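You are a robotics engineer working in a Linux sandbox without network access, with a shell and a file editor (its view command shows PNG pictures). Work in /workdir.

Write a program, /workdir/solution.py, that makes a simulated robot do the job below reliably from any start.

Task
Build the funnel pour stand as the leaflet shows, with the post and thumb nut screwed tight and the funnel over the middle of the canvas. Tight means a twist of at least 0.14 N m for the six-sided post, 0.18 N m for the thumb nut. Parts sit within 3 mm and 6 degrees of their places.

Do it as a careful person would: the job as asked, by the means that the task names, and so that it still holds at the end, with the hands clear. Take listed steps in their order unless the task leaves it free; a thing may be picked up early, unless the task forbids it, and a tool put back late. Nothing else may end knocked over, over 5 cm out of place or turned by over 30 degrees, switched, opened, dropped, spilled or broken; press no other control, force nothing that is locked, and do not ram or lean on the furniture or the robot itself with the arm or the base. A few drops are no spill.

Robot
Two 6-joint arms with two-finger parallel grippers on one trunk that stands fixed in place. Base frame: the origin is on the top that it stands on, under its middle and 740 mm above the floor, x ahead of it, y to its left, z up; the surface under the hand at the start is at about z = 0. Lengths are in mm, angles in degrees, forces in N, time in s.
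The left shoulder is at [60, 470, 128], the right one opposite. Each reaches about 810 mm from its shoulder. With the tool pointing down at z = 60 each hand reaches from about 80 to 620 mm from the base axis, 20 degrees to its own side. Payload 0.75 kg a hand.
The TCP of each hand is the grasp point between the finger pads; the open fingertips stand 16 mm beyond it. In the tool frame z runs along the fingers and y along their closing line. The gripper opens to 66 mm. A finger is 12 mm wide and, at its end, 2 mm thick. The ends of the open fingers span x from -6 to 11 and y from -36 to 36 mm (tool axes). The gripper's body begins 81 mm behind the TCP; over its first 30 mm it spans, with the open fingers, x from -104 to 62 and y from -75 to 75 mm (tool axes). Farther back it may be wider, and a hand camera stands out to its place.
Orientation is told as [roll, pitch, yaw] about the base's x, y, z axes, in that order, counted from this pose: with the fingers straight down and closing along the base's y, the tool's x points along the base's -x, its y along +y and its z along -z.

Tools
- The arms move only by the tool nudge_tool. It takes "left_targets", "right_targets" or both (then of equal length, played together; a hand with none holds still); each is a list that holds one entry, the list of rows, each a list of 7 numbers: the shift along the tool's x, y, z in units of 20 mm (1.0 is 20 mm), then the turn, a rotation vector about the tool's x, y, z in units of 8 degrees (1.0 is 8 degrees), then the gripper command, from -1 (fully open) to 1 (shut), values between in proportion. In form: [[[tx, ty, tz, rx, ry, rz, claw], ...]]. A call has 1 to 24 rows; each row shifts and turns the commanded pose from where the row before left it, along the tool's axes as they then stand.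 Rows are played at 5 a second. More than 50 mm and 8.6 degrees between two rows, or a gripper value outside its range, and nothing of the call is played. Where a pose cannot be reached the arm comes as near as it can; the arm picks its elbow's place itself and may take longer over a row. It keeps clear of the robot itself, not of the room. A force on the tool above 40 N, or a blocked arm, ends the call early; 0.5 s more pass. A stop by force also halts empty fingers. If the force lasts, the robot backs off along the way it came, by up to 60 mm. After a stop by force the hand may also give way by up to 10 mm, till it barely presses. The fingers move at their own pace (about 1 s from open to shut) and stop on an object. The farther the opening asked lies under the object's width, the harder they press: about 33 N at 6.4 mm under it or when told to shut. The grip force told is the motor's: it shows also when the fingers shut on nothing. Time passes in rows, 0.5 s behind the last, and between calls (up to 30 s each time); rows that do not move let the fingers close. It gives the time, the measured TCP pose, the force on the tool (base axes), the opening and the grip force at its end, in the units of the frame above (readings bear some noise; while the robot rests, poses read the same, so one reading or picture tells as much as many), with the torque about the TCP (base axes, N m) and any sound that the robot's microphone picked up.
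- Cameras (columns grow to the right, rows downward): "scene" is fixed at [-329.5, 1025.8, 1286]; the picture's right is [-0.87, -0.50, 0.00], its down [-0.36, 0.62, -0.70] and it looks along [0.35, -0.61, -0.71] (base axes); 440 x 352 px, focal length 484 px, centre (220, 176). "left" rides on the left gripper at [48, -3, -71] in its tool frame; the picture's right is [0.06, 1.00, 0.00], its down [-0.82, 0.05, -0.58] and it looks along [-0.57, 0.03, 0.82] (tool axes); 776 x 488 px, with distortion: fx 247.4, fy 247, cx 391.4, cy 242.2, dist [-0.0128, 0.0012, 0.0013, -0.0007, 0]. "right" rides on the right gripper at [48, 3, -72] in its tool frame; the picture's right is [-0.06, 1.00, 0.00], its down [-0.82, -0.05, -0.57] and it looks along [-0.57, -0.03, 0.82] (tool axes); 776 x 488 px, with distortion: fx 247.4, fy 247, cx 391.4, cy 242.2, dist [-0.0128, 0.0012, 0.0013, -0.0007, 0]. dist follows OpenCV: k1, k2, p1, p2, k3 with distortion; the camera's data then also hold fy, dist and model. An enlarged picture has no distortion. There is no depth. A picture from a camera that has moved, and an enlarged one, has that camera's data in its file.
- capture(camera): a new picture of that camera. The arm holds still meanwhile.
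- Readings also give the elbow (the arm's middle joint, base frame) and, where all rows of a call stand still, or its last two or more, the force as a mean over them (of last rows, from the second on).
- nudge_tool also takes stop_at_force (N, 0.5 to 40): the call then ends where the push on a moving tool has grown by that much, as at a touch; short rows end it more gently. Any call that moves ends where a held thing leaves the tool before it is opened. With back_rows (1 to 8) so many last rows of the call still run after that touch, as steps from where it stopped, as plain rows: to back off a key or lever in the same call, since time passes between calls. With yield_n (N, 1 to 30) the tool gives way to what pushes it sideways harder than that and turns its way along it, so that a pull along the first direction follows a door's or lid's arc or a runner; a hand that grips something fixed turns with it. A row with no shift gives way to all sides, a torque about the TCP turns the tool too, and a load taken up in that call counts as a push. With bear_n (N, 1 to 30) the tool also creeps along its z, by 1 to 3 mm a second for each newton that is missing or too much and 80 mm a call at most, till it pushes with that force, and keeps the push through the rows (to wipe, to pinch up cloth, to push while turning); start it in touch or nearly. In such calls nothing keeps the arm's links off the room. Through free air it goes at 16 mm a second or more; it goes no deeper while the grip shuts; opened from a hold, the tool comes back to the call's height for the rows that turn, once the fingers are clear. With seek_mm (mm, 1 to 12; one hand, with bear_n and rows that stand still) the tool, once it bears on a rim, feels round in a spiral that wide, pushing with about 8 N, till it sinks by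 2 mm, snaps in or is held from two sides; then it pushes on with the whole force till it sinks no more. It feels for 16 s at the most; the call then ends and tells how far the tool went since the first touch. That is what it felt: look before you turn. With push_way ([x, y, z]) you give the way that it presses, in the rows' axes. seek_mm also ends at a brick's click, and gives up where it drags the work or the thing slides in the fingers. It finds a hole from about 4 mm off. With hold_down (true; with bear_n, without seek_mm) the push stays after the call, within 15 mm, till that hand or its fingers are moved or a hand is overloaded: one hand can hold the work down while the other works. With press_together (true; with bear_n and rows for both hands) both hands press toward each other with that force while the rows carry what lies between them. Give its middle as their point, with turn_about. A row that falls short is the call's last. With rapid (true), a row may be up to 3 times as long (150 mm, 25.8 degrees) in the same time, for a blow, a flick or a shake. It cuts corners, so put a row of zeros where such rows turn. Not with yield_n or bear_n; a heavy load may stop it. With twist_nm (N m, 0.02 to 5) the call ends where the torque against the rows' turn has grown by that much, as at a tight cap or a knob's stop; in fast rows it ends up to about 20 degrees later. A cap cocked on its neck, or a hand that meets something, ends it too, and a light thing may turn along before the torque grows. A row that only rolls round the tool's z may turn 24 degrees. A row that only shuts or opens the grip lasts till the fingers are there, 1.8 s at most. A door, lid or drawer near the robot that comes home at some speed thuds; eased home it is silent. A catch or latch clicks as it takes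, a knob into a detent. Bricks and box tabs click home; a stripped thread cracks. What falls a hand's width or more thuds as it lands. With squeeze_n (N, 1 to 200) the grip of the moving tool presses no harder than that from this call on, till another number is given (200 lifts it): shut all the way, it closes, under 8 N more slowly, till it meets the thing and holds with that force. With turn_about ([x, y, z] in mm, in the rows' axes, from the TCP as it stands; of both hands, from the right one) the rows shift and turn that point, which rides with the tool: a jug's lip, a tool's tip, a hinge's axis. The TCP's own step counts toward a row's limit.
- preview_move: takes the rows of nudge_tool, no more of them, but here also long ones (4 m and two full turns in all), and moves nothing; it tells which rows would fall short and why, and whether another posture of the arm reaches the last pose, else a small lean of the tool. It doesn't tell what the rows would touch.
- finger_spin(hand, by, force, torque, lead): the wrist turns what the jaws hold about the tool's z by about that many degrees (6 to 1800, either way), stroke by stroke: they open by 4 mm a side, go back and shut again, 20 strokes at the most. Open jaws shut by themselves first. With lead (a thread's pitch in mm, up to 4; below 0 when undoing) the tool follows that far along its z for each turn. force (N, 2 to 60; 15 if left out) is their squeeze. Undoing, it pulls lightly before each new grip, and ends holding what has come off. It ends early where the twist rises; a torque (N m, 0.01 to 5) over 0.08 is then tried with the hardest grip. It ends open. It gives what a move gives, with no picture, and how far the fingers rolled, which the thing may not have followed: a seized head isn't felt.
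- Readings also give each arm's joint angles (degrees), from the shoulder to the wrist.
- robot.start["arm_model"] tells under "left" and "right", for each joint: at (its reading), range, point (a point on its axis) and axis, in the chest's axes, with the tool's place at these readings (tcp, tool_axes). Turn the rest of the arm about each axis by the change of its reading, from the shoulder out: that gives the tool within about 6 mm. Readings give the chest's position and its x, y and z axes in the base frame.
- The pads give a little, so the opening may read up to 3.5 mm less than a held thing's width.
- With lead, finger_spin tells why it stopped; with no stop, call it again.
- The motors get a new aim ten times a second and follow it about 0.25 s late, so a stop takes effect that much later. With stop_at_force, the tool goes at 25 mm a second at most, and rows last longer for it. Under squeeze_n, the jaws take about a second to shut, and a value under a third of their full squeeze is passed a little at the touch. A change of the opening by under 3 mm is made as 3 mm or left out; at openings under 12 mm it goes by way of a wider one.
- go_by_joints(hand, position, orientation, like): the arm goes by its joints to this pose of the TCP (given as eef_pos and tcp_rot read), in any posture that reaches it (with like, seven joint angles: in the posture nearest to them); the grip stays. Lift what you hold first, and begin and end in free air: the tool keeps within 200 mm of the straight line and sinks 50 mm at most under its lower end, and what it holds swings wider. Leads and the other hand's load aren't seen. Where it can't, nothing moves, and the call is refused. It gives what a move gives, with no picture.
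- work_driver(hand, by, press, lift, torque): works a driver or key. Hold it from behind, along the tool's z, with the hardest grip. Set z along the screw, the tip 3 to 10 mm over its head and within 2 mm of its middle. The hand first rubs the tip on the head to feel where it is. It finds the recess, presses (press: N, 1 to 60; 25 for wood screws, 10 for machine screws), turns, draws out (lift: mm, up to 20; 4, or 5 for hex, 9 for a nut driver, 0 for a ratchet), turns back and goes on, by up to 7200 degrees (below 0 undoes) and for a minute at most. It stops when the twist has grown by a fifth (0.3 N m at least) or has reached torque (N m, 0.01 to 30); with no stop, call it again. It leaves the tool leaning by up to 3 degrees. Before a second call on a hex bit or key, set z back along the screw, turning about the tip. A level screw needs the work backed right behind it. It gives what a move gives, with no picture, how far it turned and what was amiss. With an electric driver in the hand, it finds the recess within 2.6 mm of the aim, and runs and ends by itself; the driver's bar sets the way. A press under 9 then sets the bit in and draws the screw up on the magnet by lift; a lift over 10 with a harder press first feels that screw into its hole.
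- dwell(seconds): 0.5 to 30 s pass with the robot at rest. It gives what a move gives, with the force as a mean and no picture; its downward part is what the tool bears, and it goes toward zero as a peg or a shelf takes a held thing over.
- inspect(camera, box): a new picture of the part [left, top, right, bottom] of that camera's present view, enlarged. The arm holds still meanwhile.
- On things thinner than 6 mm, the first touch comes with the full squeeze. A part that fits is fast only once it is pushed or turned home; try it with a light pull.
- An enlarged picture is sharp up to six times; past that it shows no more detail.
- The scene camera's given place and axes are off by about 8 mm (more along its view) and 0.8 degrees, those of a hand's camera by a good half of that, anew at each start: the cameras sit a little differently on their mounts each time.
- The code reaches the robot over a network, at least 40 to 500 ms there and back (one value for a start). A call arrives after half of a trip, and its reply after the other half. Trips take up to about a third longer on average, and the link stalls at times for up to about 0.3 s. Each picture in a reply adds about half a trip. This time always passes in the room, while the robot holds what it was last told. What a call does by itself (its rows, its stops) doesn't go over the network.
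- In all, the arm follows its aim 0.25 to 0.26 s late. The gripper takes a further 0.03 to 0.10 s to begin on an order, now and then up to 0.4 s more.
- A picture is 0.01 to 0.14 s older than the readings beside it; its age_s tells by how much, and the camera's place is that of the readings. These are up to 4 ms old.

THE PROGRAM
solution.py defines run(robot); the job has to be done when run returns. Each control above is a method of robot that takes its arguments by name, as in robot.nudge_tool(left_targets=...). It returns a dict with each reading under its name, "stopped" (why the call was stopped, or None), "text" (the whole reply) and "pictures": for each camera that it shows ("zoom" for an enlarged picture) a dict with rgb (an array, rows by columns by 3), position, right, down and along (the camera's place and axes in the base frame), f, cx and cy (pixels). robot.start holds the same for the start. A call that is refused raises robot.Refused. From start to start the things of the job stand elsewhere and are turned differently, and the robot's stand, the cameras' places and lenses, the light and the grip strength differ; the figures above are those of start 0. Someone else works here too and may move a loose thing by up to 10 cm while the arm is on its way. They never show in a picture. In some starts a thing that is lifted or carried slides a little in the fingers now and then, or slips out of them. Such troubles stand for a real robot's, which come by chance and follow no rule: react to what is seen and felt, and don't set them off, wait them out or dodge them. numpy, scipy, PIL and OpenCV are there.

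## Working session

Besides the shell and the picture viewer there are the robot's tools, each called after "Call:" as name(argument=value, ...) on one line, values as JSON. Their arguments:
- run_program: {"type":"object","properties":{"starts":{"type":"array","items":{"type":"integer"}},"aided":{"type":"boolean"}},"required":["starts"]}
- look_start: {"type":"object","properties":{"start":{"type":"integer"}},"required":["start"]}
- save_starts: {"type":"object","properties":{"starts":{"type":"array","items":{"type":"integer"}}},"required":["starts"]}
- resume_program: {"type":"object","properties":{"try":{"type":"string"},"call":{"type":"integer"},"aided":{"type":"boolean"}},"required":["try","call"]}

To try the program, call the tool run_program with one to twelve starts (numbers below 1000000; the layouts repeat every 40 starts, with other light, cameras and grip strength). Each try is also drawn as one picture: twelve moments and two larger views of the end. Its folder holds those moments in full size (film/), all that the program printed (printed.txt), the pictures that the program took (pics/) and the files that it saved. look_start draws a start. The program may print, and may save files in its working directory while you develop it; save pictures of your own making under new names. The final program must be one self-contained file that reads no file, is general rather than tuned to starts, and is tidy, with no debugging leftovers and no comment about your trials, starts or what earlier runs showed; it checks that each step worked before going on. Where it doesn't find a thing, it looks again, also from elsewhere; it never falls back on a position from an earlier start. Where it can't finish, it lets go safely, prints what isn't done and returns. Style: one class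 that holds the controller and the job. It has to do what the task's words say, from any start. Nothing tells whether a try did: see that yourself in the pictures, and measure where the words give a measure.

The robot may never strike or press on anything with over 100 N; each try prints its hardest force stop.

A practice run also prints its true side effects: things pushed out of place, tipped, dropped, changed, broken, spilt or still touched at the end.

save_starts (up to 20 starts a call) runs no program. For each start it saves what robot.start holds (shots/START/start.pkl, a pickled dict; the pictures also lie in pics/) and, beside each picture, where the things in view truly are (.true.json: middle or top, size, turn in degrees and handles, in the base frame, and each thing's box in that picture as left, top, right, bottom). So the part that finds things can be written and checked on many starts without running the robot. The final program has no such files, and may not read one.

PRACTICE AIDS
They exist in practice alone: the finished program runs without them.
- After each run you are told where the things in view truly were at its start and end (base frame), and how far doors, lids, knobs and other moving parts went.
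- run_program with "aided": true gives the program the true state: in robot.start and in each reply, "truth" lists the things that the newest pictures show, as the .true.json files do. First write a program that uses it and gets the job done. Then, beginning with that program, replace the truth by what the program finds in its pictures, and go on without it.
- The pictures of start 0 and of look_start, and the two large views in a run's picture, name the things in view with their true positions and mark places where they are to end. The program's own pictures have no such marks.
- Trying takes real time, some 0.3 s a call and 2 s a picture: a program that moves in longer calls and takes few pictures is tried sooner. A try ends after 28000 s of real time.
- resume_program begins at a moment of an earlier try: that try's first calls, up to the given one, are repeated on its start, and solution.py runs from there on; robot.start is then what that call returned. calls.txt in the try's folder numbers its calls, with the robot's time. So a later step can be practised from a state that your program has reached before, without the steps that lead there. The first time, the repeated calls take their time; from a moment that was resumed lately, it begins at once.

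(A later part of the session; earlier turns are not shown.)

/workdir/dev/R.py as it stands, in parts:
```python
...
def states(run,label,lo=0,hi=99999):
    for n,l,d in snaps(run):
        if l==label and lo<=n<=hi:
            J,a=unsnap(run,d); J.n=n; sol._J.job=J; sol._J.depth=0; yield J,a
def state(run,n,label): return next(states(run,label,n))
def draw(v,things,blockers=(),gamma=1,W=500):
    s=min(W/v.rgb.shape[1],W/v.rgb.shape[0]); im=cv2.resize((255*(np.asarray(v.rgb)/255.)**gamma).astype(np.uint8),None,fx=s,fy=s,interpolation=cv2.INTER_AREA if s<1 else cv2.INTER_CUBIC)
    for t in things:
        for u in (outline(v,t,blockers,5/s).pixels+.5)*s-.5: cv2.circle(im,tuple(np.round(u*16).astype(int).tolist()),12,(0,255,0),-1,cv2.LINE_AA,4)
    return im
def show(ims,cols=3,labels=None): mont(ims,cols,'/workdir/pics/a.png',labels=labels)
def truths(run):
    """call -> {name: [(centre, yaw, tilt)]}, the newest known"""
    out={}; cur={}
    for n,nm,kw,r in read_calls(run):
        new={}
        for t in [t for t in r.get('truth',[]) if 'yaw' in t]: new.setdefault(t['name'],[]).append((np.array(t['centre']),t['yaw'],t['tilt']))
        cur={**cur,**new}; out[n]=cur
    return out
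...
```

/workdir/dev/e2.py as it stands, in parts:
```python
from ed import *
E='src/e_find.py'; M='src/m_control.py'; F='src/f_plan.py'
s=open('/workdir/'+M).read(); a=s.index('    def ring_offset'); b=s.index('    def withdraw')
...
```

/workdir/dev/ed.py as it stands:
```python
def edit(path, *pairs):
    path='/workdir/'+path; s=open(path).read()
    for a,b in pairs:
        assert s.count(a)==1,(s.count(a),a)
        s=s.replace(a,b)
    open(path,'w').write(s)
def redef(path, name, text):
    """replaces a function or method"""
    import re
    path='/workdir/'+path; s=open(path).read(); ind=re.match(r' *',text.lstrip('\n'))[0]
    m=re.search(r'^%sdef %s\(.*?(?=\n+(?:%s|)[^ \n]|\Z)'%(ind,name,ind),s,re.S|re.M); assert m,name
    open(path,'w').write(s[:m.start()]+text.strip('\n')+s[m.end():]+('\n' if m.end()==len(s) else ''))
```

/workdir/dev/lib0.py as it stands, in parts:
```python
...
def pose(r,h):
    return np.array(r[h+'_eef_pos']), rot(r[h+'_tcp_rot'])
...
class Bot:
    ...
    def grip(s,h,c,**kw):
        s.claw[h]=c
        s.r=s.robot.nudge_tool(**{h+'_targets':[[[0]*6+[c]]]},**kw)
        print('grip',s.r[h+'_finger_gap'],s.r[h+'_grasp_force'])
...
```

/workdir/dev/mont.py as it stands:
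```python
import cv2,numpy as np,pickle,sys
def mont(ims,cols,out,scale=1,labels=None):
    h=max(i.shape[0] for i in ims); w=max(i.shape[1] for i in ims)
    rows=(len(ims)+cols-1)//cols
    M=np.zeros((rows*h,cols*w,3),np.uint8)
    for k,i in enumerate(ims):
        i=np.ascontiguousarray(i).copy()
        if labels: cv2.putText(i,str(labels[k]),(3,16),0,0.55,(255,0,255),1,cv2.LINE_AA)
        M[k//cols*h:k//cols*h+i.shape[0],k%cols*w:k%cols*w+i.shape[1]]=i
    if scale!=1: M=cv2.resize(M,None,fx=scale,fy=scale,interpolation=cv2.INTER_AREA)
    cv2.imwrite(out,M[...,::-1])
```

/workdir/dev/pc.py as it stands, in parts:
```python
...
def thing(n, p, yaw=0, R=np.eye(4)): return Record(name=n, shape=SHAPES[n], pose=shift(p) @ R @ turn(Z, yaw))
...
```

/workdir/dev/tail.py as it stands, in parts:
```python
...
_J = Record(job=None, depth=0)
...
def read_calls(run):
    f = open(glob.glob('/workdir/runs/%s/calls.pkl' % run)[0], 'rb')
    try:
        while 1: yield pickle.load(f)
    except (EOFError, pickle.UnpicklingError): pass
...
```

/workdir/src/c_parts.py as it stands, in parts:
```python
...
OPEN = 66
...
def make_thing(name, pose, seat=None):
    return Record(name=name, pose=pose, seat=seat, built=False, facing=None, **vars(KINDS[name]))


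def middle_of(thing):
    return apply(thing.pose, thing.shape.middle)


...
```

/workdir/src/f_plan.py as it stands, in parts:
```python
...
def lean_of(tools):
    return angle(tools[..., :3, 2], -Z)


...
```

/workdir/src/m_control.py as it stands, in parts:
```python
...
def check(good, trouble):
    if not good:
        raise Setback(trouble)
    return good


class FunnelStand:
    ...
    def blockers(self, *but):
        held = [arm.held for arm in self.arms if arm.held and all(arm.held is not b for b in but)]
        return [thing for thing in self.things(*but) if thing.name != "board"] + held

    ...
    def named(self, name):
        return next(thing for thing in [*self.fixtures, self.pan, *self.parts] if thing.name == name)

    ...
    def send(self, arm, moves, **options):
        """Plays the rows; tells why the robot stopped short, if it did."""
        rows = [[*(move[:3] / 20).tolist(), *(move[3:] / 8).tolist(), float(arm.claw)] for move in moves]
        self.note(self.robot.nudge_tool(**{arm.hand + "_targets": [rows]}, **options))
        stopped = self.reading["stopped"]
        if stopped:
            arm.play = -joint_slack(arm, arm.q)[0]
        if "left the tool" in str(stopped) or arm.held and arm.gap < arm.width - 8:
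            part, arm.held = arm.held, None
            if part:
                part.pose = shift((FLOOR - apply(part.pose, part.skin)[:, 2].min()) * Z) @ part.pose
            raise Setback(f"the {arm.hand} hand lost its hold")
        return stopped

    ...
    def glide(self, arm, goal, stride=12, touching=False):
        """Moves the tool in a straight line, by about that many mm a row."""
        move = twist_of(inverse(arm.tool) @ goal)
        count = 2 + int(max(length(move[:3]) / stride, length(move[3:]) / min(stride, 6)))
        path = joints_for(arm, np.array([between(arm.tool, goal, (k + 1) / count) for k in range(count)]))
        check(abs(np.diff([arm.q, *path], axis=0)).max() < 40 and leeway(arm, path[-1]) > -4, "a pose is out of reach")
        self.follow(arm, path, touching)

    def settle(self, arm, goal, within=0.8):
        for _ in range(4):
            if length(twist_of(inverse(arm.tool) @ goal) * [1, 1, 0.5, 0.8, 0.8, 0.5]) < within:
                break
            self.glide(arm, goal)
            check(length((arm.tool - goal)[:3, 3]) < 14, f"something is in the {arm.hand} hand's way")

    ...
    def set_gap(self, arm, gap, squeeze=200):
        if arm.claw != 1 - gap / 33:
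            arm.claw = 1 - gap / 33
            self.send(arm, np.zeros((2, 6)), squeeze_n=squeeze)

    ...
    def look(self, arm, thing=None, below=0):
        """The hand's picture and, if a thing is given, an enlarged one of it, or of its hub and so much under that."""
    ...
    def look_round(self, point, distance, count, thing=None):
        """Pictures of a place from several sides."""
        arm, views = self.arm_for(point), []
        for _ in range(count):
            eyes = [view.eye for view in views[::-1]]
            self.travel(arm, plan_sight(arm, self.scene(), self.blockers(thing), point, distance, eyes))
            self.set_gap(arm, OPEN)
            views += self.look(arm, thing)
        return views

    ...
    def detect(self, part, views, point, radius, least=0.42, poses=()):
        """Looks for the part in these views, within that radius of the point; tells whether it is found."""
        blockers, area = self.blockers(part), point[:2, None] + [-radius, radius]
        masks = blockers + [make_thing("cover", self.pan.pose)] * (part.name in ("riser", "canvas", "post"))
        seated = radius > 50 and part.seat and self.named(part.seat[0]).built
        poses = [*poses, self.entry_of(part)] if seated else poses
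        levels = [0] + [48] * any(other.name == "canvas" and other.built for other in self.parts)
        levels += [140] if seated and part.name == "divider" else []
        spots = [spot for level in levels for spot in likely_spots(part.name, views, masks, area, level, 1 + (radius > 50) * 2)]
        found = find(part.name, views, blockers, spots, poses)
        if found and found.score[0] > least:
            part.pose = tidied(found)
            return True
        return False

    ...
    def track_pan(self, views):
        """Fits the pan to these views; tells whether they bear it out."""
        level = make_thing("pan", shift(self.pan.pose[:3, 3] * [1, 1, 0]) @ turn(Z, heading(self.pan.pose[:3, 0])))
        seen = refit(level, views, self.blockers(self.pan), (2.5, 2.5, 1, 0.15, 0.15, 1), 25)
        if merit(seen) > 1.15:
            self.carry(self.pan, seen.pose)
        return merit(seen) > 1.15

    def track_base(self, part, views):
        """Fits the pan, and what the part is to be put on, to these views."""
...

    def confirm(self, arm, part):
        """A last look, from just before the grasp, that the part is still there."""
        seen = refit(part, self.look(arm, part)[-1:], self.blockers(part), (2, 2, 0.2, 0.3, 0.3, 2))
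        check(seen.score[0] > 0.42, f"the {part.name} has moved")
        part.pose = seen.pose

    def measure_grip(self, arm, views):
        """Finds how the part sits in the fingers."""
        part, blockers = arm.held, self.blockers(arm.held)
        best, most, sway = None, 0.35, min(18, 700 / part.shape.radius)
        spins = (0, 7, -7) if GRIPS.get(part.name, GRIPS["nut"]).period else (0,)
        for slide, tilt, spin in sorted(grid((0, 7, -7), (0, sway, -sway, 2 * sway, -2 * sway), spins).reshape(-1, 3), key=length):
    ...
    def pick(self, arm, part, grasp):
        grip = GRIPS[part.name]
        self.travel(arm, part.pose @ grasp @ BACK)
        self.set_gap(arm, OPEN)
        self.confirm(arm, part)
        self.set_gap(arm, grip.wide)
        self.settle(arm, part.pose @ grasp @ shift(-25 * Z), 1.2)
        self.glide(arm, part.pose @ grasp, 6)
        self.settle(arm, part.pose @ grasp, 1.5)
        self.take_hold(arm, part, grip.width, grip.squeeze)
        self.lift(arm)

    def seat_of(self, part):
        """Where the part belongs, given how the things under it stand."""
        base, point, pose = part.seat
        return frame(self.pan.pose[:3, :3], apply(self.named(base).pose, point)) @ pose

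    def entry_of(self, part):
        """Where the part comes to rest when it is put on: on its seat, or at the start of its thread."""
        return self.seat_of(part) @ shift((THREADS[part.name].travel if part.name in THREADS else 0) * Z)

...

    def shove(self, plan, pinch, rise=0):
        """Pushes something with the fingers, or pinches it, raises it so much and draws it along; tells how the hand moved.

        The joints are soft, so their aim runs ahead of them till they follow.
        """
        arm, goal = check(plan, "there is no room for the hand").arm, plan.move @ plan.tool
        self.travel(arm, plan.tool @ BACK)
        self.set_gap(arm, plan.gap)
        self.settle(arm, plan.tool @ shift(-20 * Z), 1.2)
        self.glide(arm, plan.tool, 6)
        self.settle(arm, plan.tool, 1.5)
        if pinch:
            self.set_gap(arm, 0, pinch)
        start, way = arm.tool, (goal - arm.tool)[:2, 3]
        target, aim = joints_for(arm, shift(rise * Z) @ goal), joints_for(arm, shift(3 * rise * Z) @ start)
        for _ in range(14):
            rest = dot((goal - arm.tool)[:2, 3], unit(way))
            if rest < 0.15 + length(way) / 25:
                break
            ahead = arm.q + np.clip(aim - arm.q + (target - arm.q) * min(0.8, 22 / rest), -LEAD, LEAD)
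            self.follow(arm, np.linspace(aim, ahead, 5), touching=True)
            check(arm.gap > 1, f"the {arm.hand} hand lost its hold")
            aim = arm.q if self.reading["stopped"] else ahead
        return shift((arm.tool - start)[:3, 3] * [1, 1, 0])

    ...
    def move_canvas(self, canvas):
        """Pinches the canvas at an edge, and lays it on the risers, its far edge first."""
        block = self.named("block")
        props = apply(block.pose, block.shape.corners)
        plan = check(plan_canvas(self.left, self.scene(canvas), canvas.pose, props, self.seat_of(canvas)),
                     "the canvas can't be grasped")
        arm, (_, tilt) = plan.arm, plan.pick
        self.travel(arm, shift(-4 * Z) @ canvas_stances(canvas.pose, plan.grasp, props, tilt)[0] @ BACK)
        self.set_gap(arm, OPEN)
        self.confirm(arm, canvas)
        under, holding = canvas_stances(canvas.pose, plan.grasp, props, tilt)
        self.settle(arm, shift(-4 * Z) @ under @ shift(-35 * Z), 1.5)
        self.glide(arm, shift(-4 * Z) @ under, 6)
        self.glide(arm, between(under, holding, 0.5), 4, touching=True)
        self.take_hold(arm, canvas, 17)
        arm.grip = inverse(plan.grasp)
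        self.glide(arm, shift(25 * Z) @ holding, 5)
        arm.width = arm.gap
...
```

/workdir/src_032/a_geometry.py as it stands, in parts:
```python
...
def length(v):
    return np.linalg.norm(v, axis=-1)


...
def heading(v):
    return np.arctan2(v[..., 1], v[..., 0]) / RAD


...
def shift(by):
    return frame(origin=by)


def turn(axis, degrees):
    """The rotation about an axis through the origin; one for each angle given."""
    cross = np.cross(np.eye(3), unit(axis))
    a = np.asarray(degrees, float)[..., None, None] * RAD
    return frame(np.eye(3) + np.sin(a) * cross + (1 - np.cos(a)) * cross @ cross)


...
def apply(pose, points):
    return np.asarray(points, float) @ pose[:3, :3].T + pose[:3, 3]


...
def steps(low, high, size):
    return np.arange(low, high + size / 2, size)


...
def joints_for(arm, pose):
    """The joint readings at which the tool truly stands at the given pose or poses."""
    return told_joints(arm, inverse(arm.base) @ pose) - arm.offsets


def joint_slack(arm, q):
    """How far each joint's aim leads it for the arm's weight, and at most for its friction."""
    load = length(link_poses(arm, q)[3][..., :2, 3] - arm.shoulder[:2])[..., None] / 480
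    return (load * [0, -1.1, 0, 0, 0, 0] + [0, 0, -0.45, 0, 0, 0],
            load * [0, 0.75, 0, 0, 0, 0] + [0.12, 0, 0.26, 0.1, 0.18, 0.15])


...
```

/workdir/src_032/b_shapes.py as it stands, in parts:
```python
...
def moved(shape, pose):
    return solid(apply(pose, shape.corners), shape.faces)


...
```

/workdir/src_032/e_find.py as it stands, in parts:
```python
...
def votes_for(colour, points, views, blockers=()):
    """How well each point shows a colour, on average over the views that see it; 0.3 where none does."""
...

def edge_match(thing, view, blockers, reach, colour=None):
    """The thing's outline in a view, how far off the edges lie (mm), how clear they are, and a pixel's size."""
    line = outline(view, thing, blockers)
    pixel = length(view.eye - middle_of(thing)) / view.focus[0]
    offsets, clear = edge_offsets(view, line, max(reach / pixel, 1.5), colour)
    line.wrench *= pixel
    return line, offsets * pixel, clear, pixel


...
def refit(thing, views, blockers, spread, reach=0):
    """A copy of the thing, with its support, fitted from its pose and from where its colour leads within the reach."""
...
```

```bash
cd /workdir; cat src/d_vision.py; cat dev/tail.py dev/mk.py dev/R.py dev/lg dev/ed.py
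```

```text
# ---------------------------------------------------------------- pictures

def viewpoint(arm, q, gap, lens=None):
    view = Record(arm=arm, q=q, gap=gap, **vars(lens or arm.lens))
    place_view(view)
    return view


def make_view(picture, arm, reading):
    """A hand camera's picture, with the joint angles and the opening it was taken at."""
    told = camera_pose(picture) @ inverse(arm.told_mount)
    told[:3, 3] = reading[arm.hand + "_eef_pos"]
    view = viewpoint(arm, told_joints(arm, told), reading[arm.hand + "_finger_gap"], camera_lens(picture))
    view.rgb = cv2.GaussianBlur(picture["rgb"], (0, 0), 0.7)
    return view


def place_view(view):
    view.tool = true_tool(view.arm, view.q)
    view.pose = view.tool @ view.arm.mount
    view.eye = view.pose[:3, 3]


def project(view, points):
    points = apply(inverse(view.pose), points)
    x, y = np.moveaxis(np.clip(points[..., :2] / np.maximum(points[..., 2:], 1e-3), -3, 3), -1, 0)
    k1, k2, p1, p2, k3 = view.dist
    r2 = x * x + y * y
    gain = 1 + r2 * (k1 + r2 * (k2 + r2 * k3))
    return np.stack([x * gain + 2 * p1 * x * y + p2 * (r2 + 2 * x * x),
                     y * gain + 2 * p2 * x * y + p1 * (r2 + 2 * y * y)], -1) * view.focus + view.centre


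def pixel_slopes(view, points):
    """How each point's pixel moves as the point moves: N x 2 x 3."""
    return np.stack([project(view, points + 0.01 * axis) - project(view, points) for axis in (X, Y, Z)], -1) / 0.01


def sample(view, pixels):
    """The picture's colours at these pixels."""
    places = np.resize(pixels.astype(np.float32), (pixels.size // 2048 + 1, 1024, 2))
    found = cv2.remap(view.rgb, places, None, cv2.INTER_LINEAR, borderMode=cv2.BORDER_REPLICATE)
    return found.reshape(-1, 3)[:pixels.size // 2].reshape(*pixels.shape[:-1], 3).astype(np.float32)


def finger_things(tool, gap):
    return [Record(shape=shape, pose=tool @ shift(side * gap / 2 * Y)) for side, shape in FINGERS]


def in_sight(view, points, blockers=()):
    """Which points are in the picture and hidden neither by the fingers nor by the blockers."""
    pixels = project(view, points)
    seen = (pixels > 3).all(-1) & (pixels < view.size - 4).all(-1)
    for thing in [*finger_things(view.tool, view.gap), *blockers]:
        into = inverse(thing.pose)
        seen[seen] = ~hides(thing.shape, apply(into, view.eye), apply(into, points[seen]))
    return seen


def log_colour(rgb):
    """Red and blue against green, and brightness, all as logarithms."""
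    red, green, blue = np.moveaxis(np.log(rgb + 8), -1, 0)
    return np.stack([red - green, blue - green, np.maximum(np.maximum(red, green), blue)], -1)


def likeness(view, rgb, colour):
    """How well colours from this view fit a colour class, from 0 to 1."""
    return colour(*np.moveaxis(log_colour(rgb) - view.arm.tint, -1, 0))


def find_tint(views):
    """A camera's colour cast, taken from the wood of the table."""
    spots = grid(steps(80, 500, 10), steps(-450, 450, 10), [0]).reshape(-1, 3)
    seen = np.vstack([log_colour(sample(view, project(view, spots[in_sight(view, spots)]))) for view in views])
    seen = seen[(seen[:, 0] < 0.3) & (seen[:, 1] > -0.5)]
    warmth = seen[:, 0] - seen[:, 1]
    return np.median(seen[abs(warmth - np.percentile(warmth, 80)) < 0.05], axis=0) - WOOD


def outline(view, thing, blockers=(), spacing=3):
    """The thing's edges in a view: their pixels, their outward normals, and how these move with the thing."""
    shape, eye = thing.shape, apply(inverse(thing.pose), view.eye)
    points, across, limb = visible_edges(shape, eye, spacing * length(eye - shape.middle) / view.focus[0])
    points, across = apply(thing.pose, points), across @ thing.pose[:3, :3].T
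    seen = in_sight(view, points, [b for b in blockers if b is not thing])
    points, across, limb = points[seen], across[seen], limb[seen]
    slopes = pixel_slopes(view, points)
    normals = unit(dot(slopes, np.cross(across, points - view.eye)[:, None]))[:, ::-1] * [1, -1]
    normals *= np.sign(dot(normals, dot(slopes, across[:, None])))[:, None]
    pull = np.einsum("ni,nij->nj", normals, slopes)
    return Record(pixels=project(view, points), normals=normals, limb=limb, points=points,
                  wrench=np.c_[pull, np.cross(points, pull)])


def profiles(view, line, offsets):
    """The picture's colours so many pixels outward of each outline point."""
    across = line.pixels[:, None] + offsets[:, None] * line.normals[:, None]
    along = line.normals[:, None, ::-1] * [1, -1]
    return sum(sample(view, across + k * along) for k in (-1, 0, 1)) / 3


def contrast(profile):
    """How fast the colour changes along profiles; a clear edge has 1 or more."""
    return length(profile[:, :-2] - profile[:, 2:]) / (8 + 0.05 * profile[:, 1:-1].mean(-1))


def edge_offsets(view, line, reach, colour=None):
    """How far outward of each outline point the picture's edge lies, and how clear that edge is.

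    With a colour, the edge is where that colour ends; without, it is the nearest strong change.
    """
    if not len(line.pixels):
        return np.zeros(0), np.zeros(0)
    pitch = max(0.5, reach / 10)
    offsets = steps(-reach - 2 * pitch, reach + 2 * pitch, pitch)
    profile = profiles(view, line, offsets)
    if colour:
        profile = likeness(view, profile, colour)
        strength = np.maximum(profile[:, :-2] - profile[:, 2:], 0) * line.limb[:, None] / 0.25
    else:
        strength = contrast(profile)
    before, here, after = strength[:, :-2], strength[:, 1:-1], strength[:, 2:]
    peaks = np.sqrt(here) * (here >= before) * (here > after) * np.exp(-0.6 * (offsets[2:-2] / reach) ** 2)
    best = np.arange(len(peaks)), peaks.argmax(1)
    bow = np.minimum(before[best] - 2 * here[best] + after[best], -1e-9)
    found = offsets[2:-2][best[1]] + np.clip(0.5 * (before[best] - after[best]) / bow, -1, 1) * pitch
    return found, np.clip(here[best], 0, 1) ** 2 * (peaks[best] > 0)


def robust_step(rows, values, weights, scale, drift, spread):
    """One least-squares step that discounts outliers, and its covariance.

    The unknowns have drifted so far from what was expected of them, within that spread.
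    """
    step = np.zeros(rows.shape[1])
    for slack in (4, 2, 1, 1):
        trust = weights / scale ** 2 / (1 + ((values - rows @ step) / (2 * slack * scale)) ** 2) ** 2
        covariance = np.linalg.inv(rows.T @ (rows * trust[:, None]) + np.diag(spread ** -2.0))
        step = covariance @ (rows.T @ (trust * values) - drift / spread ** 2)
    return step, covariance


def error_twists(view):
    """Columns: how each of its arm's 18 errors moves the view's camera."""
    arm = view.arm
    links = link_poses(arm, view.q + arm.offsets)
    joints = [twists(arm.base @ link)[:, axis] for link, axis in zip(links, (5, 4, 4, 5, 4, 5))]
    return np.c_[np.transpose(joints), twists(shift(arm.shoulder)), twists(view.pose)]


def calibrate(arms, marks, views, reaches):
    """Fits the arms' errors, and the places of things that lie flat, to those things' outlines."""
    spread = np.r_[np.tile(ERROR_SPREAD, len(arms)), np.tile([50, 50, 10], len(marks))]
    first = 18 * len(arms)
    for reach in reaches:
        rows, values, weights = [], [], []
        for view in views:
            slot, slopes = 18 * [arm.hand for arm in arms].index(view.arm.hand), error_twists(view)
            for k, mark in enumerate(marks):
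                line = outline(view, mark, spacing=6)
                offsets, clear = edge_offsets(view, line, reach, mark.colour if reach > 2 else None)
                row = np.zeros((len(offsets), len(spread)))
                row[:, slot:slot + 18] = -line.wrench @ slopes
                row[:, first + 3 * k:first + 3 * k + 3] = line.wrench @ twists(mark.pose)[:, [0, 1, 5]]
                rows.append(row), values.append(offsets), weights.append(0.1 * clear)
        drift = np.concatenate([arm.errors for arm in arms] + [np.zeros(3 * len(marks))])
        step, _ = robust_step(np.vstack(rows), np.concatenate(values), np.concatenate(weights), reach / 5, drift, spread)
        for arm, change in zip(arms, step[:first].reshape(-1, 18)):
            set_errors(arm, arm.errors + change)
        for mark, (x, y, yaw) in zip(marks, step[first:].reshape(-1, 3)):
            mark.pose = mark.pose @ shift((x, y, 0)) @ turn(Z, yaw)
        for view in views:
            place_view(view)


# ================================================================ development harness
import pickle, time, sys, os, traceback, glob, resource
np.set_printoptions(precision=1, suppress=True, linewidth=200)
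_out = open(os.environ.get('OUT', 'out.txt'), 'a')
_J = Record(job=None, depth=0)
def log(*a):
    print('#%-4d' % (_J.job.robot.n if _J.job and _J.job.robot else 0) + '  ' * _J.depth, *a, file=_out, flush=True)
def _strip(rep, n):
    rep = dict(rep); pics = rep.get('pictures') or {}
    if n:
        for v in pics.values(): os.makedirs('p', exist_ok=True); cv2.imwrite('p/%d.png' % n, v['rgb'])
    rep['pictures'] = {k: {**v, 'rgb': None} for k, v in pics.items()}; return rep
SNAPPED = ['track_pan', 'measure_grip', 'detect', 'confirm', 'pick', 'shove', 'insert', 'tighten', 'move_canvas', 'travel']
def read_calls(run):
    f = open(glob.glob('/workdir/runs/%s/calls.pkl' % run)[0], 'rb')
    try:
        while 1: yield pickle.load(f)
    except (EOFError, pickle.UnpicklingError): pass
class Halt(BaseException): pass
class Recorder:
    def __init__(s, robot):
        s.r = robot; s.n = 0; s.Refused = robot.Refused; s.start = robot.start
        s.f = open('calls.pkl', 'wb'); pickle.dump((0, 'start', {}, _strip(s.start, 0)), s.f)
    def __getattr__(s, name):
        def call(**kw):
            s.n += 1
            try: rep = getattr(s.r, name)(**kw)
            except s.r.Refused as e:
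                log('REFUSED', name, e); s.n -= REFUSED_UNCOUNTED; raise
            pickle.dump((s.n, name, kw, _strip(rep, s.n if name in ('capture', 'inspect') else 0)), s.f); s.f.flush()
            if rep.get('stopped'): log('STOP', rep['stopped'][:90], *[l[-24:] for l in rep['text'].splitlines() if 'first touch' in l])
            if 'sound' in rep.get('text', '').lower(): log('SOUND', [l for l in rep['text'].splitlines() if 'sound' in l.lower()])
            return rep
        return call
REFUSED_UNCOUNTED = 0
def _pose(T): return '%s t%.0f h%.0f' % (T[:3, 3], angle(T[:3, 2], Z), heading(T[:3, 0]))
def _tool(T): return '%s lean %.0f>%.0f' % (T[:3, 3], lean_of(T), heading(T[:3, 2]))
def _show(x):
    if isinstance(x, Record): return getattr(x, 'hand', None) or getattr(x, 'name', '')
    return '%.1f' % x if isinstance(x, (int, float)) else ''
def _force(arm): return 'F%s gap %.1f' % (np.array(_J.job.reading[arm.hand + '_contact_force']), arm.gap)
def _wrap(name, after=None, enter=True):
    owner = FunnelStand if hasattr(FunnelStand, name) else None
    fn = getattr(owner, name) if owner else globals()[name]
    def call(*a, **k):
        b = a[1:] if owner else a; t = time.process_time()
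        if enter: log(name, *filter(None, map(_show, b)))
        _J.depth += enter
        try: r = fn(*a, **k)
        finally: _J.depth -= enter
        if after:
            m = after(r, *b, **k); t = time.process_time() - t
            if m: log('=' if enter else name, m, '(%.0fs)' % t if t > 3 and not enter else '')
        return r
    setattr(owner, name, call) if owner else globals().__setitem__(name, call)
_support = support
def support(*a):
    _J.last = _support(*a); return _J.last
_wrap('survey', lambda r: ' | '.join('%s %s' % (t.name, _pose(t.pose)) for t in [_J.job.pan] + _J.job.fixtures[:3]) + ' errors %s' % [a.errors[:6] for a in _J.job.arms])
for _n in ('place_pan', 'install', 'install_canvas', 'move_canvas', 'tighten', 'search', 'recover', 'set_down', 'insert'): _wrap(_n)
_wrap('find', lambda r, name, *a: '%s %s' % (name, '%s %.2f/%.2f' % (_pose(r.pose), *r.score) if r else None), False)
_wrap('refit', lambda r, *a: setattr(_J, 'refit', r), False)
_wrap('track_pan', lambda r, v: '%s %s %.2f/%.2f' % (r, _pose(_J.job.pan.pose), *_J.refit.score), False)
_wrap('confirm', lambda r, arm, p: '%s %.2f' % (_pose(p.pose), _J.refit.score[0]), False)
_wrap('measure_grip', lambda r, arm, v: 'in tool %s axis %s h%.0f %.2f' % (arm.grip[:3, 3], 100 * arm.grip[:3, 2], heading(arm.grip[:3, 0]), _support(arm.held, v, _J.job.blockers(arm.held))[0]), False)
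_wrap('take_hold', lambda r, arm, p, *a: '%s in tool %s h%.0f %s' % (p.name, arm.grip[:3, 3], heading(arm.grip[:3, 0]), _force(arm)), False)
_wrap('plan_move', lambda r, arms, sc, t, seat: r and '%s %.1f pick %s place %s %s' % (r.arm.hand, r.cost, _tool(t.pose @ r.grasp), _tool(r.place), '' if r.seat is seat else 'REST') or 'NONE', False)
_wrap('plan_canvas', lambda r, *a: r and '%.1f pick %s tilt %d place %s tilt %d' % (r.cost, _tool(r.pick[0] @ r.grasp), r.pick[1], _tool(r.place[0] @ r.grasp), r.place[1]) or 'NONE', False)
_wrap('plan_pan_place', lambda r, *a: _pose(r), False)
_wrap('shove', lambda r, plan, *a: '%s from %s by %s got %s' % (plan.arm.hand, _tool(plan.tool), (plan.move @ plan.tool - plan.tool)[:3, 3], r[:3, 3]))
_wrap('lower', lambda r, arm, goal, mouth: '%s miss %s %s' % (r, arm.tool[:3, 3] - goal[:3, 3], _force(arm)), False)
_wrap('feel_down', lambda r, arm, goal, level: '%s foot %s' % (r, ((arm.tool - goal) @ arm.grip)[:3, 3]), False)
_wrap('track_base', lambda r, p, v: p.seat[0] != 'pan' and '%s %.2f' % (_pose(_J.job.named(p.seat[0]).pose), _J.refit.score[0]), False)
_wrap('on_seat', lambda r, p: '%s %s' % (r, twist_of(inverse(_J.job.seat_of(p)) @ p.pose)[:3]), False)
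_wrap('ring_offset', lambda r: '%.2f' % r, False)
_wrap('gauge', lambda r, *ps: ' | '.join('%s %s' % (p.name, twist_of(inverse(_J.job.seat_of(p)) @ p.pose)[[0, 1, 2, 5]]) for p in ps) + ' %.2f' % _J.refit.score[0], False)
_wrap('snug', lambda r, arm: '%s q5 %.0f T %.2f %s' % (r, arm.q[5], -dot(_J.job.reading[arm.hand + '_wrist_torque'], arm.tool[:3, 2]), _force(arm)), False)
_wrap('gone', lambda r, t, *a: r and t.name, False)
_wrap('route', lambda r, arm, sc, goal: r is None and 'NONE %s -> %s' % (_tool(arm.tool), _tool(goal)), False)
_init = Setback.__init__
Setback.__init__ = lambda s, m: (log('SETBACK', m), _init(s, m))[1]
# ---- snapshots
import io
_IDS = {id(v): (n, k) for n, kind in KINDS.items() for k, v in vars(kind).items() if v is not None}
class _Rgb(np.ndarray): pass
_make_view = make_view
def make_view(picture, arm, reading):
    v = _make_view(picture, arm, reading); v.rgb = v.rgb.view(_Rgb); v.rgb.call = _J.job.robot.n if _J.job else 0; return v
class _P(pickle.Pickler):
    def persistent_id(s, o):
        if id(o) in _IDS: return ('kind', *_IDS[id(o)])
        if isinstance(o, _Rgb) and hasattr(o, 'call'): return ('rgb', o.call)
        if isinstance(o, Recorder): return ('robot',)
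class _U(pickle.Unpickler):
    def persistent_load(s, p):
        if p[0] == 'kind': return getattr(KINDS.get(p[1]), p[2], None)
        if p[0] == 'robot': return None
        rgb = cv2.GaussianBlur(cv2.imread('/workdir/runs/%s/p/%d.png' % (s.run, p[1])), (0, 0), 0.7).view(_Rgb); rgb.call = p[1]; return rgb
def snap(label, *args):
    if not _J.job.robot or not _J.job.robot.r: return
    b = io.BytesIO(); state = dict(vars(_J.job)); state['reading'] = {k: v for k, v in state['reading'].items() if k != 'pictures'}
    _P(b).dump((state, args))
    with open('snaps.pkl', 'ab') as f: pickle.dump((_J.job.robot.n, label, b.getvalue()), f)
def snaps(run):
    f = open('/workdir/runs/%s/snaps.pkl' % run, 'rb')
    try:
        while 1: yield pickle.load(f)
    except (EOFError, pickle.UnpicklingError): pass
def unsnap(run, data):
    u = _U(io.BytesIO(data)); u.run = run; state, args = u.load(); job = FunnelStand.__new__(FunnelStand); vars(job).update(state); return job, args
def _snapping(name):
    fn = getattr(FunnelStand, name)
    def call(s, *a, **k):
        snap(name, a, k); return fn(s, *a, **k)
    setattr(FunnelStand, name, call)
for _n in SNAPPED: _snapping(_n)
_persist = FunnelStand.persist
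def _persist2(s, step, *a):
    _J.step += 1
    if _J.step <= _J.skip: return True
    if _J.step > _J.until: return False
    def again():
        _J.tries[_J.step] = _J.tries.get(_J.step, 0) + 1
        if _J.tries[_J.step] > _J.most: raise Halt()
        log('STEP', _J.step); snap('step', _J.step); return step()
    return _persist(s, again, *a)
FunnelStand.persist = _persist2
_J.step, _J.skip, _J.until, _J.tries, _J.most = 0, 0, 99, {}, 5
RESUME = None
def run(robot):
    rec = Recorder(robot); _J.job = FunnelStand(rec)
    if RESUME:
        _J.job, (step,) = unsnap(RESUME[0], [d for n, label, d in snaps(RESUME[0]) if (n, label) == (RESUME[1], 'step')][-1])
        _J.job.robot, rec.n, _J.skip = rec, RESUME[1], step - 1
    try: _J.job.build()
    except Halt: log('HALT'); print('halted in step', _J.step)
    except Exception as e: log(traceback.format_exc()); print('CRASH', repr(e))
    log('END t=%.0f cpu=%.0f mem=%d' % (_J.job.reading['t'], time.process_time(), resource.getrusage(resource.RUSAGE_SELF).ru_maxrss / 1024))
"""mk.py [RUN CALL] [until=N] [files]: the logged build; with RUN and CALL it resumes from that step's snapshot"""
import sys,build
a=sys.argv[1:]; extra=''
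if a and a[0][0].isdigit(): extra+='RESUME = %r, %s\n'%tuple(a[:2]); a=a[2:]
for x in a: extra+='_J.until = %s\n'%x[6:] if x.startswith('until=') else open('/workdir/dev/'+x).read()
open('/workdir/solution.py','w').write("import os\nos.environ['OMP_NUM_THREADS']=os.environ['OPENBLAS_NUM_THREADS']='1'\n"+build.source()+open('/workdir/dev/tail.py').read()+extra)
"""from R import *; J,(a,k)=state('028_start3',200,'track_pan') -> job state and arguments at that snapshot; sol.* holds the program"""
import os,sys,types,linecache,build
os.environ.setdefault('OUT','/dev/stdout'); os.environ['OMP_NUM_THREADS']=os.environ['OPENBLAS_NUM_THREADS']='1'
text=build.source()+open('/workdir/dev/tail.py').read(); sol=types.ModuleType('sol'); sys.modules['sol']=sol
linecache.cache['/workdir/dev/_sol.py']=(len(text),None,text.splitlines(True),'/workdir/dev/_sol.py'); exec(compile(text,'/workdir/dev/_sol.py','exec'),sol.__dict__)
globals().update({k:v for k,v in sol.__dict__.items() if not k.startswith('__')})
from mont import mont
def states(run,label,lo=0,hi=99999):
    for n,l,d in snaps(run):
        if l==label and lo<=n<=hi:
            J,a=unsnap(run,d); J.n=n; sol._J.job=J; sol._J.depth=0; yield J,a
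def state(run,n,label): return next(states(run,label,n))
def draw(v,things,blockers=(),gamma=1,W=500):
    s=min(W/v.rgb.shape[1],W/v.rgb.shape[0]); im=cv2.resize((255*(np.asarray(v.rgb)/255.)**gamma).astype(np.uint8),None,fx=s,fy=s,interpolation=cv2.INTER_AREA if s<1 else cv2.INTER_CUBIC)
    for t in things:
        for u in (outline(v,t,blockers,5/s).pixels+.5)*s-.5: cv2.circle(im,tuple(np.round(u*16).astype(int).tolist()),12,(0,255,0),-1,cv2.LINE_AA,4)
    return im
def show(ims,cols=3,labels=None): mont(ims,cols,'/workdir/pics/a.png',labels=labels)
def truths(run):
    """call -> {name: [(centre, yaw, tilt)]}, the newest known"""
    out={}; cur={}
    for n,nm,kw,r in read_calls(run):
        new={}
        for t in [t for t in r.get('truth',[]) if 'yaw' in t]: new.setdefault(t['name'],[]).append((np.array(t['centre']),t['yaw'],t['tilt']))
        cur={**cur,**new}; out[n]=cur
    return out
def true_local(T,name):
    c,yaw,_=T['drip pan'][0]; p,y,_=T[name][0]
    return apply(turn(Z,-yaw),p-c)[:2]-MIDDLE[:2], wrap(y-yaw,90)
#!/bin/bash
# lg RUN lo hi : filtered log
awk -v lo=${2:-0} -v hi=${3:-99999} '{n=substr($1,2)+0; if(n>=lo&&n<=hi)print}' /workdir/runs/$1/out.txt | cut -c1-${W:-150} | grep -v "${F:-on_seat False\|confirm\|track_pan True\|find riser\|take_hold}"
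def edit(path, *pairs):
    path='/workdir/'+path; s=open(path).read()
    for a,b in pairs:
        assert s.count(a)==1,(s.count(a),a)
        s=s.replace(a,b)
    open(path,'w').write(s)
def redef(path, name, text):
    """replaces a function or method"""
    import re
    path='/workdir/'+path; s=open(path).read(); ind=re.match(r' *',text.lstrip('\n'))[0]
    m=re.search(r'^%sdef %s\(.*?(?=\n+(?:%s|)[^ \n]|\Z)'%(ind,name,ind),s,re.S|re.M); assert m,name
    open(path,'w').write(s[:m.start()]+text.strip('\n')+s[m.end():]+('\n' if m.end()==len(s) else ''))
```

```bash
cd /workdir; cp -r src src_033
cd dev; cat > e1.py <<'E'
from ed import *
M='src/m_control.py'; F='src/f_plan.py'
edit(M,("arm.play = -joint_slack(arm, arm.q)[0]","arm.play = -0.3 * joint_slack(arm, arm.q)[0]"))
# pan drag
edit(M,('''    def shove(self, plan, pinch, rise=0):
        """Pushes something with the fingers, or pinches it, raises it so much and draws it along; tells how the hand moved.
''','''    def shove(self, plan, pinch, dip=0):
        """Pushes something with the fingers, or pinches it that much deeper and draws it along; tells how the hand moved.
'''),
('''        self.settle(arm, plan.tool, 1.5)
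        if pinch:
''','''        self.settle(arm, plan.tool, 1.5)
        if dip:
            self.glide(arm, shift(-dip * Z) @ plan.tool, 3, touching=True)
        if pinch:
'''),
("joints_for(arm, shift(rise * Z) @ goal), joints_for(arm, shift(3 * rise * Z) @ start)","joints_for(arm, goal), joints_for(arm, shift(2 * dip * Z) @ start)"))
# seated search at all headings
edit(M,('''        poses = [*poses, self.entry_of(part)] if seated else poses
''','''        if seated:
            poses = [*poses, best_turn(part, self.entry_of(part), views, blockers)]
'''))
edit('src/e_find.py',('''def edge_match(''','''def best_turn(thing, pose, views, blockers):
    """The pose, turned about its z to where the views show most of the thing's colour."""
    poses, core = pose @ turn(Z, steps(0, 355, 5)), thing.skin[::1 + len(thing.skin) // 60]
    return poses[votes_for(thing.colour, np.array([apply(p, core) for p in poses]), views, blockers).mean(1).argmax()]


def edge_match('''))
# confirm
redef(M,'confirm','''
    def confirm(self, arm, part):
        """A last look, from just before the grasp, that the part is still there."""
        self.set_gap(arm, OPEN)
        views = self.look(arm, part)
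        if part.built:
            self.track_pan(views)
        seen = refit(part, views[-1:], self.blockers(part), (2, 2, 0.2, 0.3, 0.3, 2))
        check(seen.score[0] > 0.42, f"the {part.name} has moved")
        part.pose = seen.pose
''')
edit(M,('''        self.set_gap(arm, OPEN)
        self.confirm(arm, part)
        self.set_gap(arm, grip.wide)''','''        self.confirm(arm, part)
        self.set_gap(arm, grip.wide)'''),
('''        self.set_gap(arm, OPEN)
        self.confirm(arm, canvas)''','''        self.confirm(arm, canvas)'''))
E
python3 e1.py; cat t4.py scan.py; ls ../runs | tail -30
```

```text
from R import *
run,h,name=sys.argv[1:4]; rng=[tuple(map(int,a.split('-'))) for a in sys.argv[4:]]
for n,nm,kw,r in read_calls(run):
    if any(a<=n<=b for a,b in rng) and h+'_targets' in kw:
        rows=np.array(kw[h+'_targets'][0]); tz=read_pose(r,h)[:3,2]@r[h+'_wrist_torque']
        t=[(t['yaw'],t['centre'][2]) for t in r.get('truth',[]) if name in t['name'] or 'ring' in t['name'][:4] or 'pan' in t['name']]
        print(n,'cmd %+.1f'%(8*rows[:,5].sum()),'q5 %.1f'%r[h+'_joint angles'][6],'T %.2f'%tz,'gap',r[h+'_finger_gap'],'grip',r[h+'_grasp_force'],t,(r['stopped'] or '')[:50])
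"""scan.py GLOB: things that moved by themselves, slides in the grip, and first-try insertion counts"""
from R import *
import glob,os,sys,re,collections
stat=collections.defaultdict(list)
for run in sorted(map(os.path.basename,glob.glob('/workdir/runs/'+sys.argv[1]))):
    last={}; tcp={}
    for n,nm,kw,r in read_calls(run):
        old=dict(tcp)
        for h in('left','right'):
            if h+'_eef_pos' in r: tcp[h]=np.array(r[h+'_eef_pos'])
        new=collections.defaultdict(list)
        for t in r.get('truth',[]):
            if 'yaw' in t: new[t['name']].append(np.array(t['centre']))
        for k,v in new.items():
            if k in last and len(v)==1 and 'riser'!=k[-5:]:
                d=length(v[0]-last[k][1][0])
                if d>12 and last[k][0]>=n-3 and min(length(last[k][1][0]-p) for p in [*old.values(),*tcp.values()])>150: print(run,n,k,'moved',last[k][1][0],v[0])
            last[k]=(n,v)
    txt=open('/workdir/runs/%s/out.txt'%run).read()
    for m in re.finditer(r'insert \w+ ([a-z ]+)\n((?:#\d+ {6,}.*\n|#\d{4} {5,}.*\n)+)',txt):
        stat[m[1]].append(''.join('s' if 'sank' in l or 'seek' in l else 'F' if 'feel_down False' in l else 'L' if 'lower False' in l else '' for l in m[2].splitlines()) or '.')
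for k,v in stat.items(): print(k,' '.join(v))
027_start3
027_start36
028_start2
028_start3
028_start36
029_start2
029_start3
030_start3
031_start0
031_start1
031_start10
031_start18
031_start24
031_start36
031_start39
031_start5
032_start0
032_start1
032_start18
032_start24
032_start36
032_start39
033_start44
033_start45
033_start46
033_start47
033_start48
033_start49
033_start50
033_start51
```

```bash
cd /workdir/dev; python3 scan.py '03[23]*' ; cat > n1.py <<'E'
from R import *
import glob,os,sys,copy
sol.log=lambda *a:None
for run in sorted(map(os.path.basename,glob.glob('/workdir/runs/03[123]*'))):
    try: T=truths(run)
    except Exception: continue
    S=[(J,a) for J,a in states(run,'track_pan') if any(x.held and x.held.name=='nut' for x in J.arms)]
    for J,((views,),_) in S:
        sol._J.job=J
        arm=[x for x in J.arms if x.held][0]; nut=arm.held; t=T[J.n]
        if lean_of(arm.tool)>30 or length((nut.pose-J.named('post').pose)[:2,3])>15: continue
        k=lambda s:[v for n,v in t.items() if s in n and 'board' not in n][0][0]
        true=(k('nut')[0]-k('post')[0])*[1,1,0]; truez=k('nut')[0][2]-k('post')[0][2]
        R_=arm.tool[:3,:3]; loc=lambda v:(v*[1,1,0]@R_)[:2]
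        J.track_base(nut,views); post=J.named('post'); ring=J.named('ring arm')
        a=middle_of(nut)-apply(post.pose,151*Z)
        out=[]
        for spread,level in (((1,1,0.1,0.1,0.1,1.5),1),((1,1,0.5,1,1,1.5),0)):
            lv=shift([*ring.pose[:2,3],J.seat_of(ring)[2,3]])@turn(Z,heading(ring.pose[:3,0])) if level else ring.pose
            seen=refit(make_thing('ring arm',lv),views[-1:],J.blockers(ring),spread)
            out.append('%s %.2f'%(np.round(loc(middle_of(nut)-apply(seen.pose,20*Z)-true),1),seen.score[0]))
        print(run,J.n,arm.hand[0],'lean %.0f'%lean_of(arm.tool),'post',np.round(loc(a-true),1),'ring',*out,'dz %.1f'%(middle_of(nut)[2]-middle_of(post)[2]-truez),'ringtilt %.1f'%k('ring')[2],'nuttilt %.1f'%k('nut')[2], 'depth %.1f'%arm.grip[2,3])
E
time python3 n1.py
```

```text
032_start1 543 ring arm moved [ 338. -262.   16.] [ 340. -239.   16.]
riser . . . . . . . . . . . . . . . . . . . . Fs . . . . . . . . . . . . . . . . . . . . . . . . . . . . . . . . . . . .
post Fs . F F . . Fs . . . . . . .
sleeve . . F ss . . . F . . . . sssL .
ring arm . . . Fs F F . . s . . .
nut . . F Fs F F Fss . . . FsL FL Fs .
funnel FLFL . . . . . . . . . .
divider . . . . . . . . . . .
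032_start0 550 r lean 1 post [-0.9 -0.2] ring [-0.1  0.3] 0.64 [-1.1  0.6] 0.76 dz 1.3 ringtilt 3.0 nuttilt 1.0 depth 18.4
032_start1 758 r lean 1 post [ 0.6 -0.3] ring [ 1.  -0.1] 0.39 [ 0.2 -0.2] 0.86 dz 0.3 ringtilt 3.0 nuttilt 1.0 depth 18.8
032_start18 583 r lean 14 post [-1.3  0.2] ring [-0.8  0.6] 0.72 [-1.  -0.7] 0.79 dz -0.9 ringtilt 3.0 nuttilt 1.0 depth 17.5
032_start24 817 r lean 8 post [-1.6 -0.8] ring [-0.2 -0.2] 0.75 [-0.6 -0.2] 0.86 dz -0.4 ringtilt 3.0 nuttilt 1.0 depth 19.4
032_start36 593 r lean 0 post [-0.9  0. ] ring [-1.4 -0.1] 0.86 [-2.1 -0.1] 0.92 dz 1.5 ringtilt 3.0 nuttilt 1.0 depth 18.6
032_start39 611 r lean 7 post [-0.5 -0.2] ring [ 0.6 -0.4] 0.65 [ 0.3 -0.3] 0.85 dz -0.1 ringtilt 3.0 nuttilt 0.0 depth 17.5
033_start44 646 r lean 1 post [-1.8 -0.3] ring [-1.9 -0.4] 0.85 [-1.8 -0.4] 0.92 dz -1.3 ringtilt 3.0 nuttilt 0.0 depth 19.8
033_start45 632 r lean 1 post [-1.1 -0.8] ring [-1.2 -0.9] 0.84 [-1.2 -0.9] 0.90 dz -0.9 ringtilt 3.0 nuttilt 1.0 depth 18.7
033_start47 613 r lean 0 post [-1.7  0.1] ring [-1.2 -0.1] 0.56 [-0.8 -0.3] 0.85 dz 0.4 ringtilt 3.0 nuttilt 0.0 depth 19.6
033_start48 619 r lean 1 post [-0.5  0.1] ring [-0.2  0.5] 0.62 [-0.6  0.7] 0.74 dz -1.5 ringtilt 3.0 nuttilt 2.0 depth 20.1
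033_start49 657 r lean 14 post [-0.6  1.2] ring [-0.5  0.5] 0.72 [0.6 0.6] 0.84 dz 1.2 ringtilt 3.0 nuttilt 1.0 depth 17.7
033_start49 675 r lean 15 post [0.5 0.1] ring [ 1.3 -0.4] 0.65 [ 2.5 -0.2] 0.66 dz -15.1 ringtilt 3.0 nuttilt 56.0 depth 26.0
033_start51 594 r lean 0 post [-1.2  0.2] ring [-0.3  0.1] 0.47 [-0.6  0.1] 0.84 dz -1.0 ringtilt 3.0 nuttilt 0.0 depth 19.2
real	0m19.563s
user	0m18.713s
sys	0m1.445s
```

```bash
cd /workdir/dev; cat > n2.py <<'E'
from R import *
sol.log=lambda *a:None
ims=[]
for run,n in (('033_start44',646),('033_start47',613),('032_start24',817)):
    J,((views,),_)=state(run,n,'track_pan'); arm=J.right; nut=arm.held
    J.track_base(nut,views); v=views[-1]
    ims.append(draw(v,[],W=520)); ims.append(draw(v,[nut,J.named('post'),J.named('ring arm')],J.blockers(),W=520))
show(ims[::2]+ims[1::2],3)
print([r['truth'] for n,nm,kw,r in read_calls('033_start44') if n==646][0])
E
python3 n2.py | cut -c1-1800
```

```text
[{'name': 'drip pan', 'centre': [263.0, 17.0, 11.0], 'size': [220.0, 220.0, 22.0], 'yaw': 96.0, 'tilt': 0, 'foot_top_z': [0.0, 22.0]}, {'name': 'canvas riser', 'centre': [258.0, -44.0, 23.0], 'size': [28.0, 28.0, 30.0], 'yaw': 95.0, 'tilt': 0, 'foot_top_z': [8.0, 38.0]}, {'name': 'canvas riser', 'centre': [317.0, 83.0, 23.0], 'size': [28.0, 28.0, 30.0], 'yaw': -65.0, 'tilt': 0, 'foot_top_z': [8.0, 38.0]}, {'name': 'canvas riser', 'centre': [246.0, 76.0, 23.0], 'size': [28.0, 28.0, 30.0], 'yaw': 107.0, 'tilt': 0, 'foot_top_z': [8.0, 38.0]}, {'name': 'canvas riser', 'centre': [331.0, -35.0, 23.0], 'size': [28.0, 28.0, 30.0], 'yaw': -92.0, 'tilt': 0, 'foot_top_z': [8.0, 38.0]}, {'name': 'small canvas', 'centre': [287.0, 21.0, 46.0], 'size': [150.0, 100.0, 16.0], 'yaw': 96.0, 'tilt': 0, 'foot_top_z': [38.0, 54.0]}, {'name': 'spacer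 sleeve', 'centre': [183.0, 8.0, 101.0], 'size': [20.0, 20.0, 50.0], 'yaw': -28.0, 'tilt': 0, 'foot_top_z': [76.0, 126.0]}, {'name': 'ring arm', 'centre': [242.0, 22.0, 134.0], 'size': [56.0, 145.0, 20.0], 'yaw': 103.0, 'tilt': 3, 'foot_top_z': [120.0, 147.0]}, {'name': 'pouring funnel', 'centre': [407.0, -262.0, 43.0], 'size': [56.0, 56.0, 74.0], 'yaw': 83.0, 'tilt': 0, 'foot_top_z': [6.0, 80.0]}, {'name': 'funnel divider', 'centre': [265.0, -180.0, 28.0], 'size': [47.0, 47.0, 43.0], 'yaw': 106.0, 'tilt': 0, 'foot_top_z': [6.0, 49.0]}, {'name': 'six-sided post', 'centre': [183.0, 9.0, 84.0], 'size': [24.0, 24.0, 151.0], 'yaw': 145.0, 'tilt': 0, 'foot_top_z': [8.0, 159.0]}, {'name': 'thumb nut', 'centre': [183.0, 7.0, 186.0], 'size': [30.0, 30.0, 15.0], 'yaw': 22.0, 'tilt': 0, 'foot_top_z': [178.0, 193.0]}, {'name': 'riser board', 'centre': [312.0, 292.0, 21.0], 'size': [220.0, 250.0, 41.0], 'yaw': -93.0, 'tilt': 0, 'foot_top_z': [0.0, 41.0]}, {'n
```

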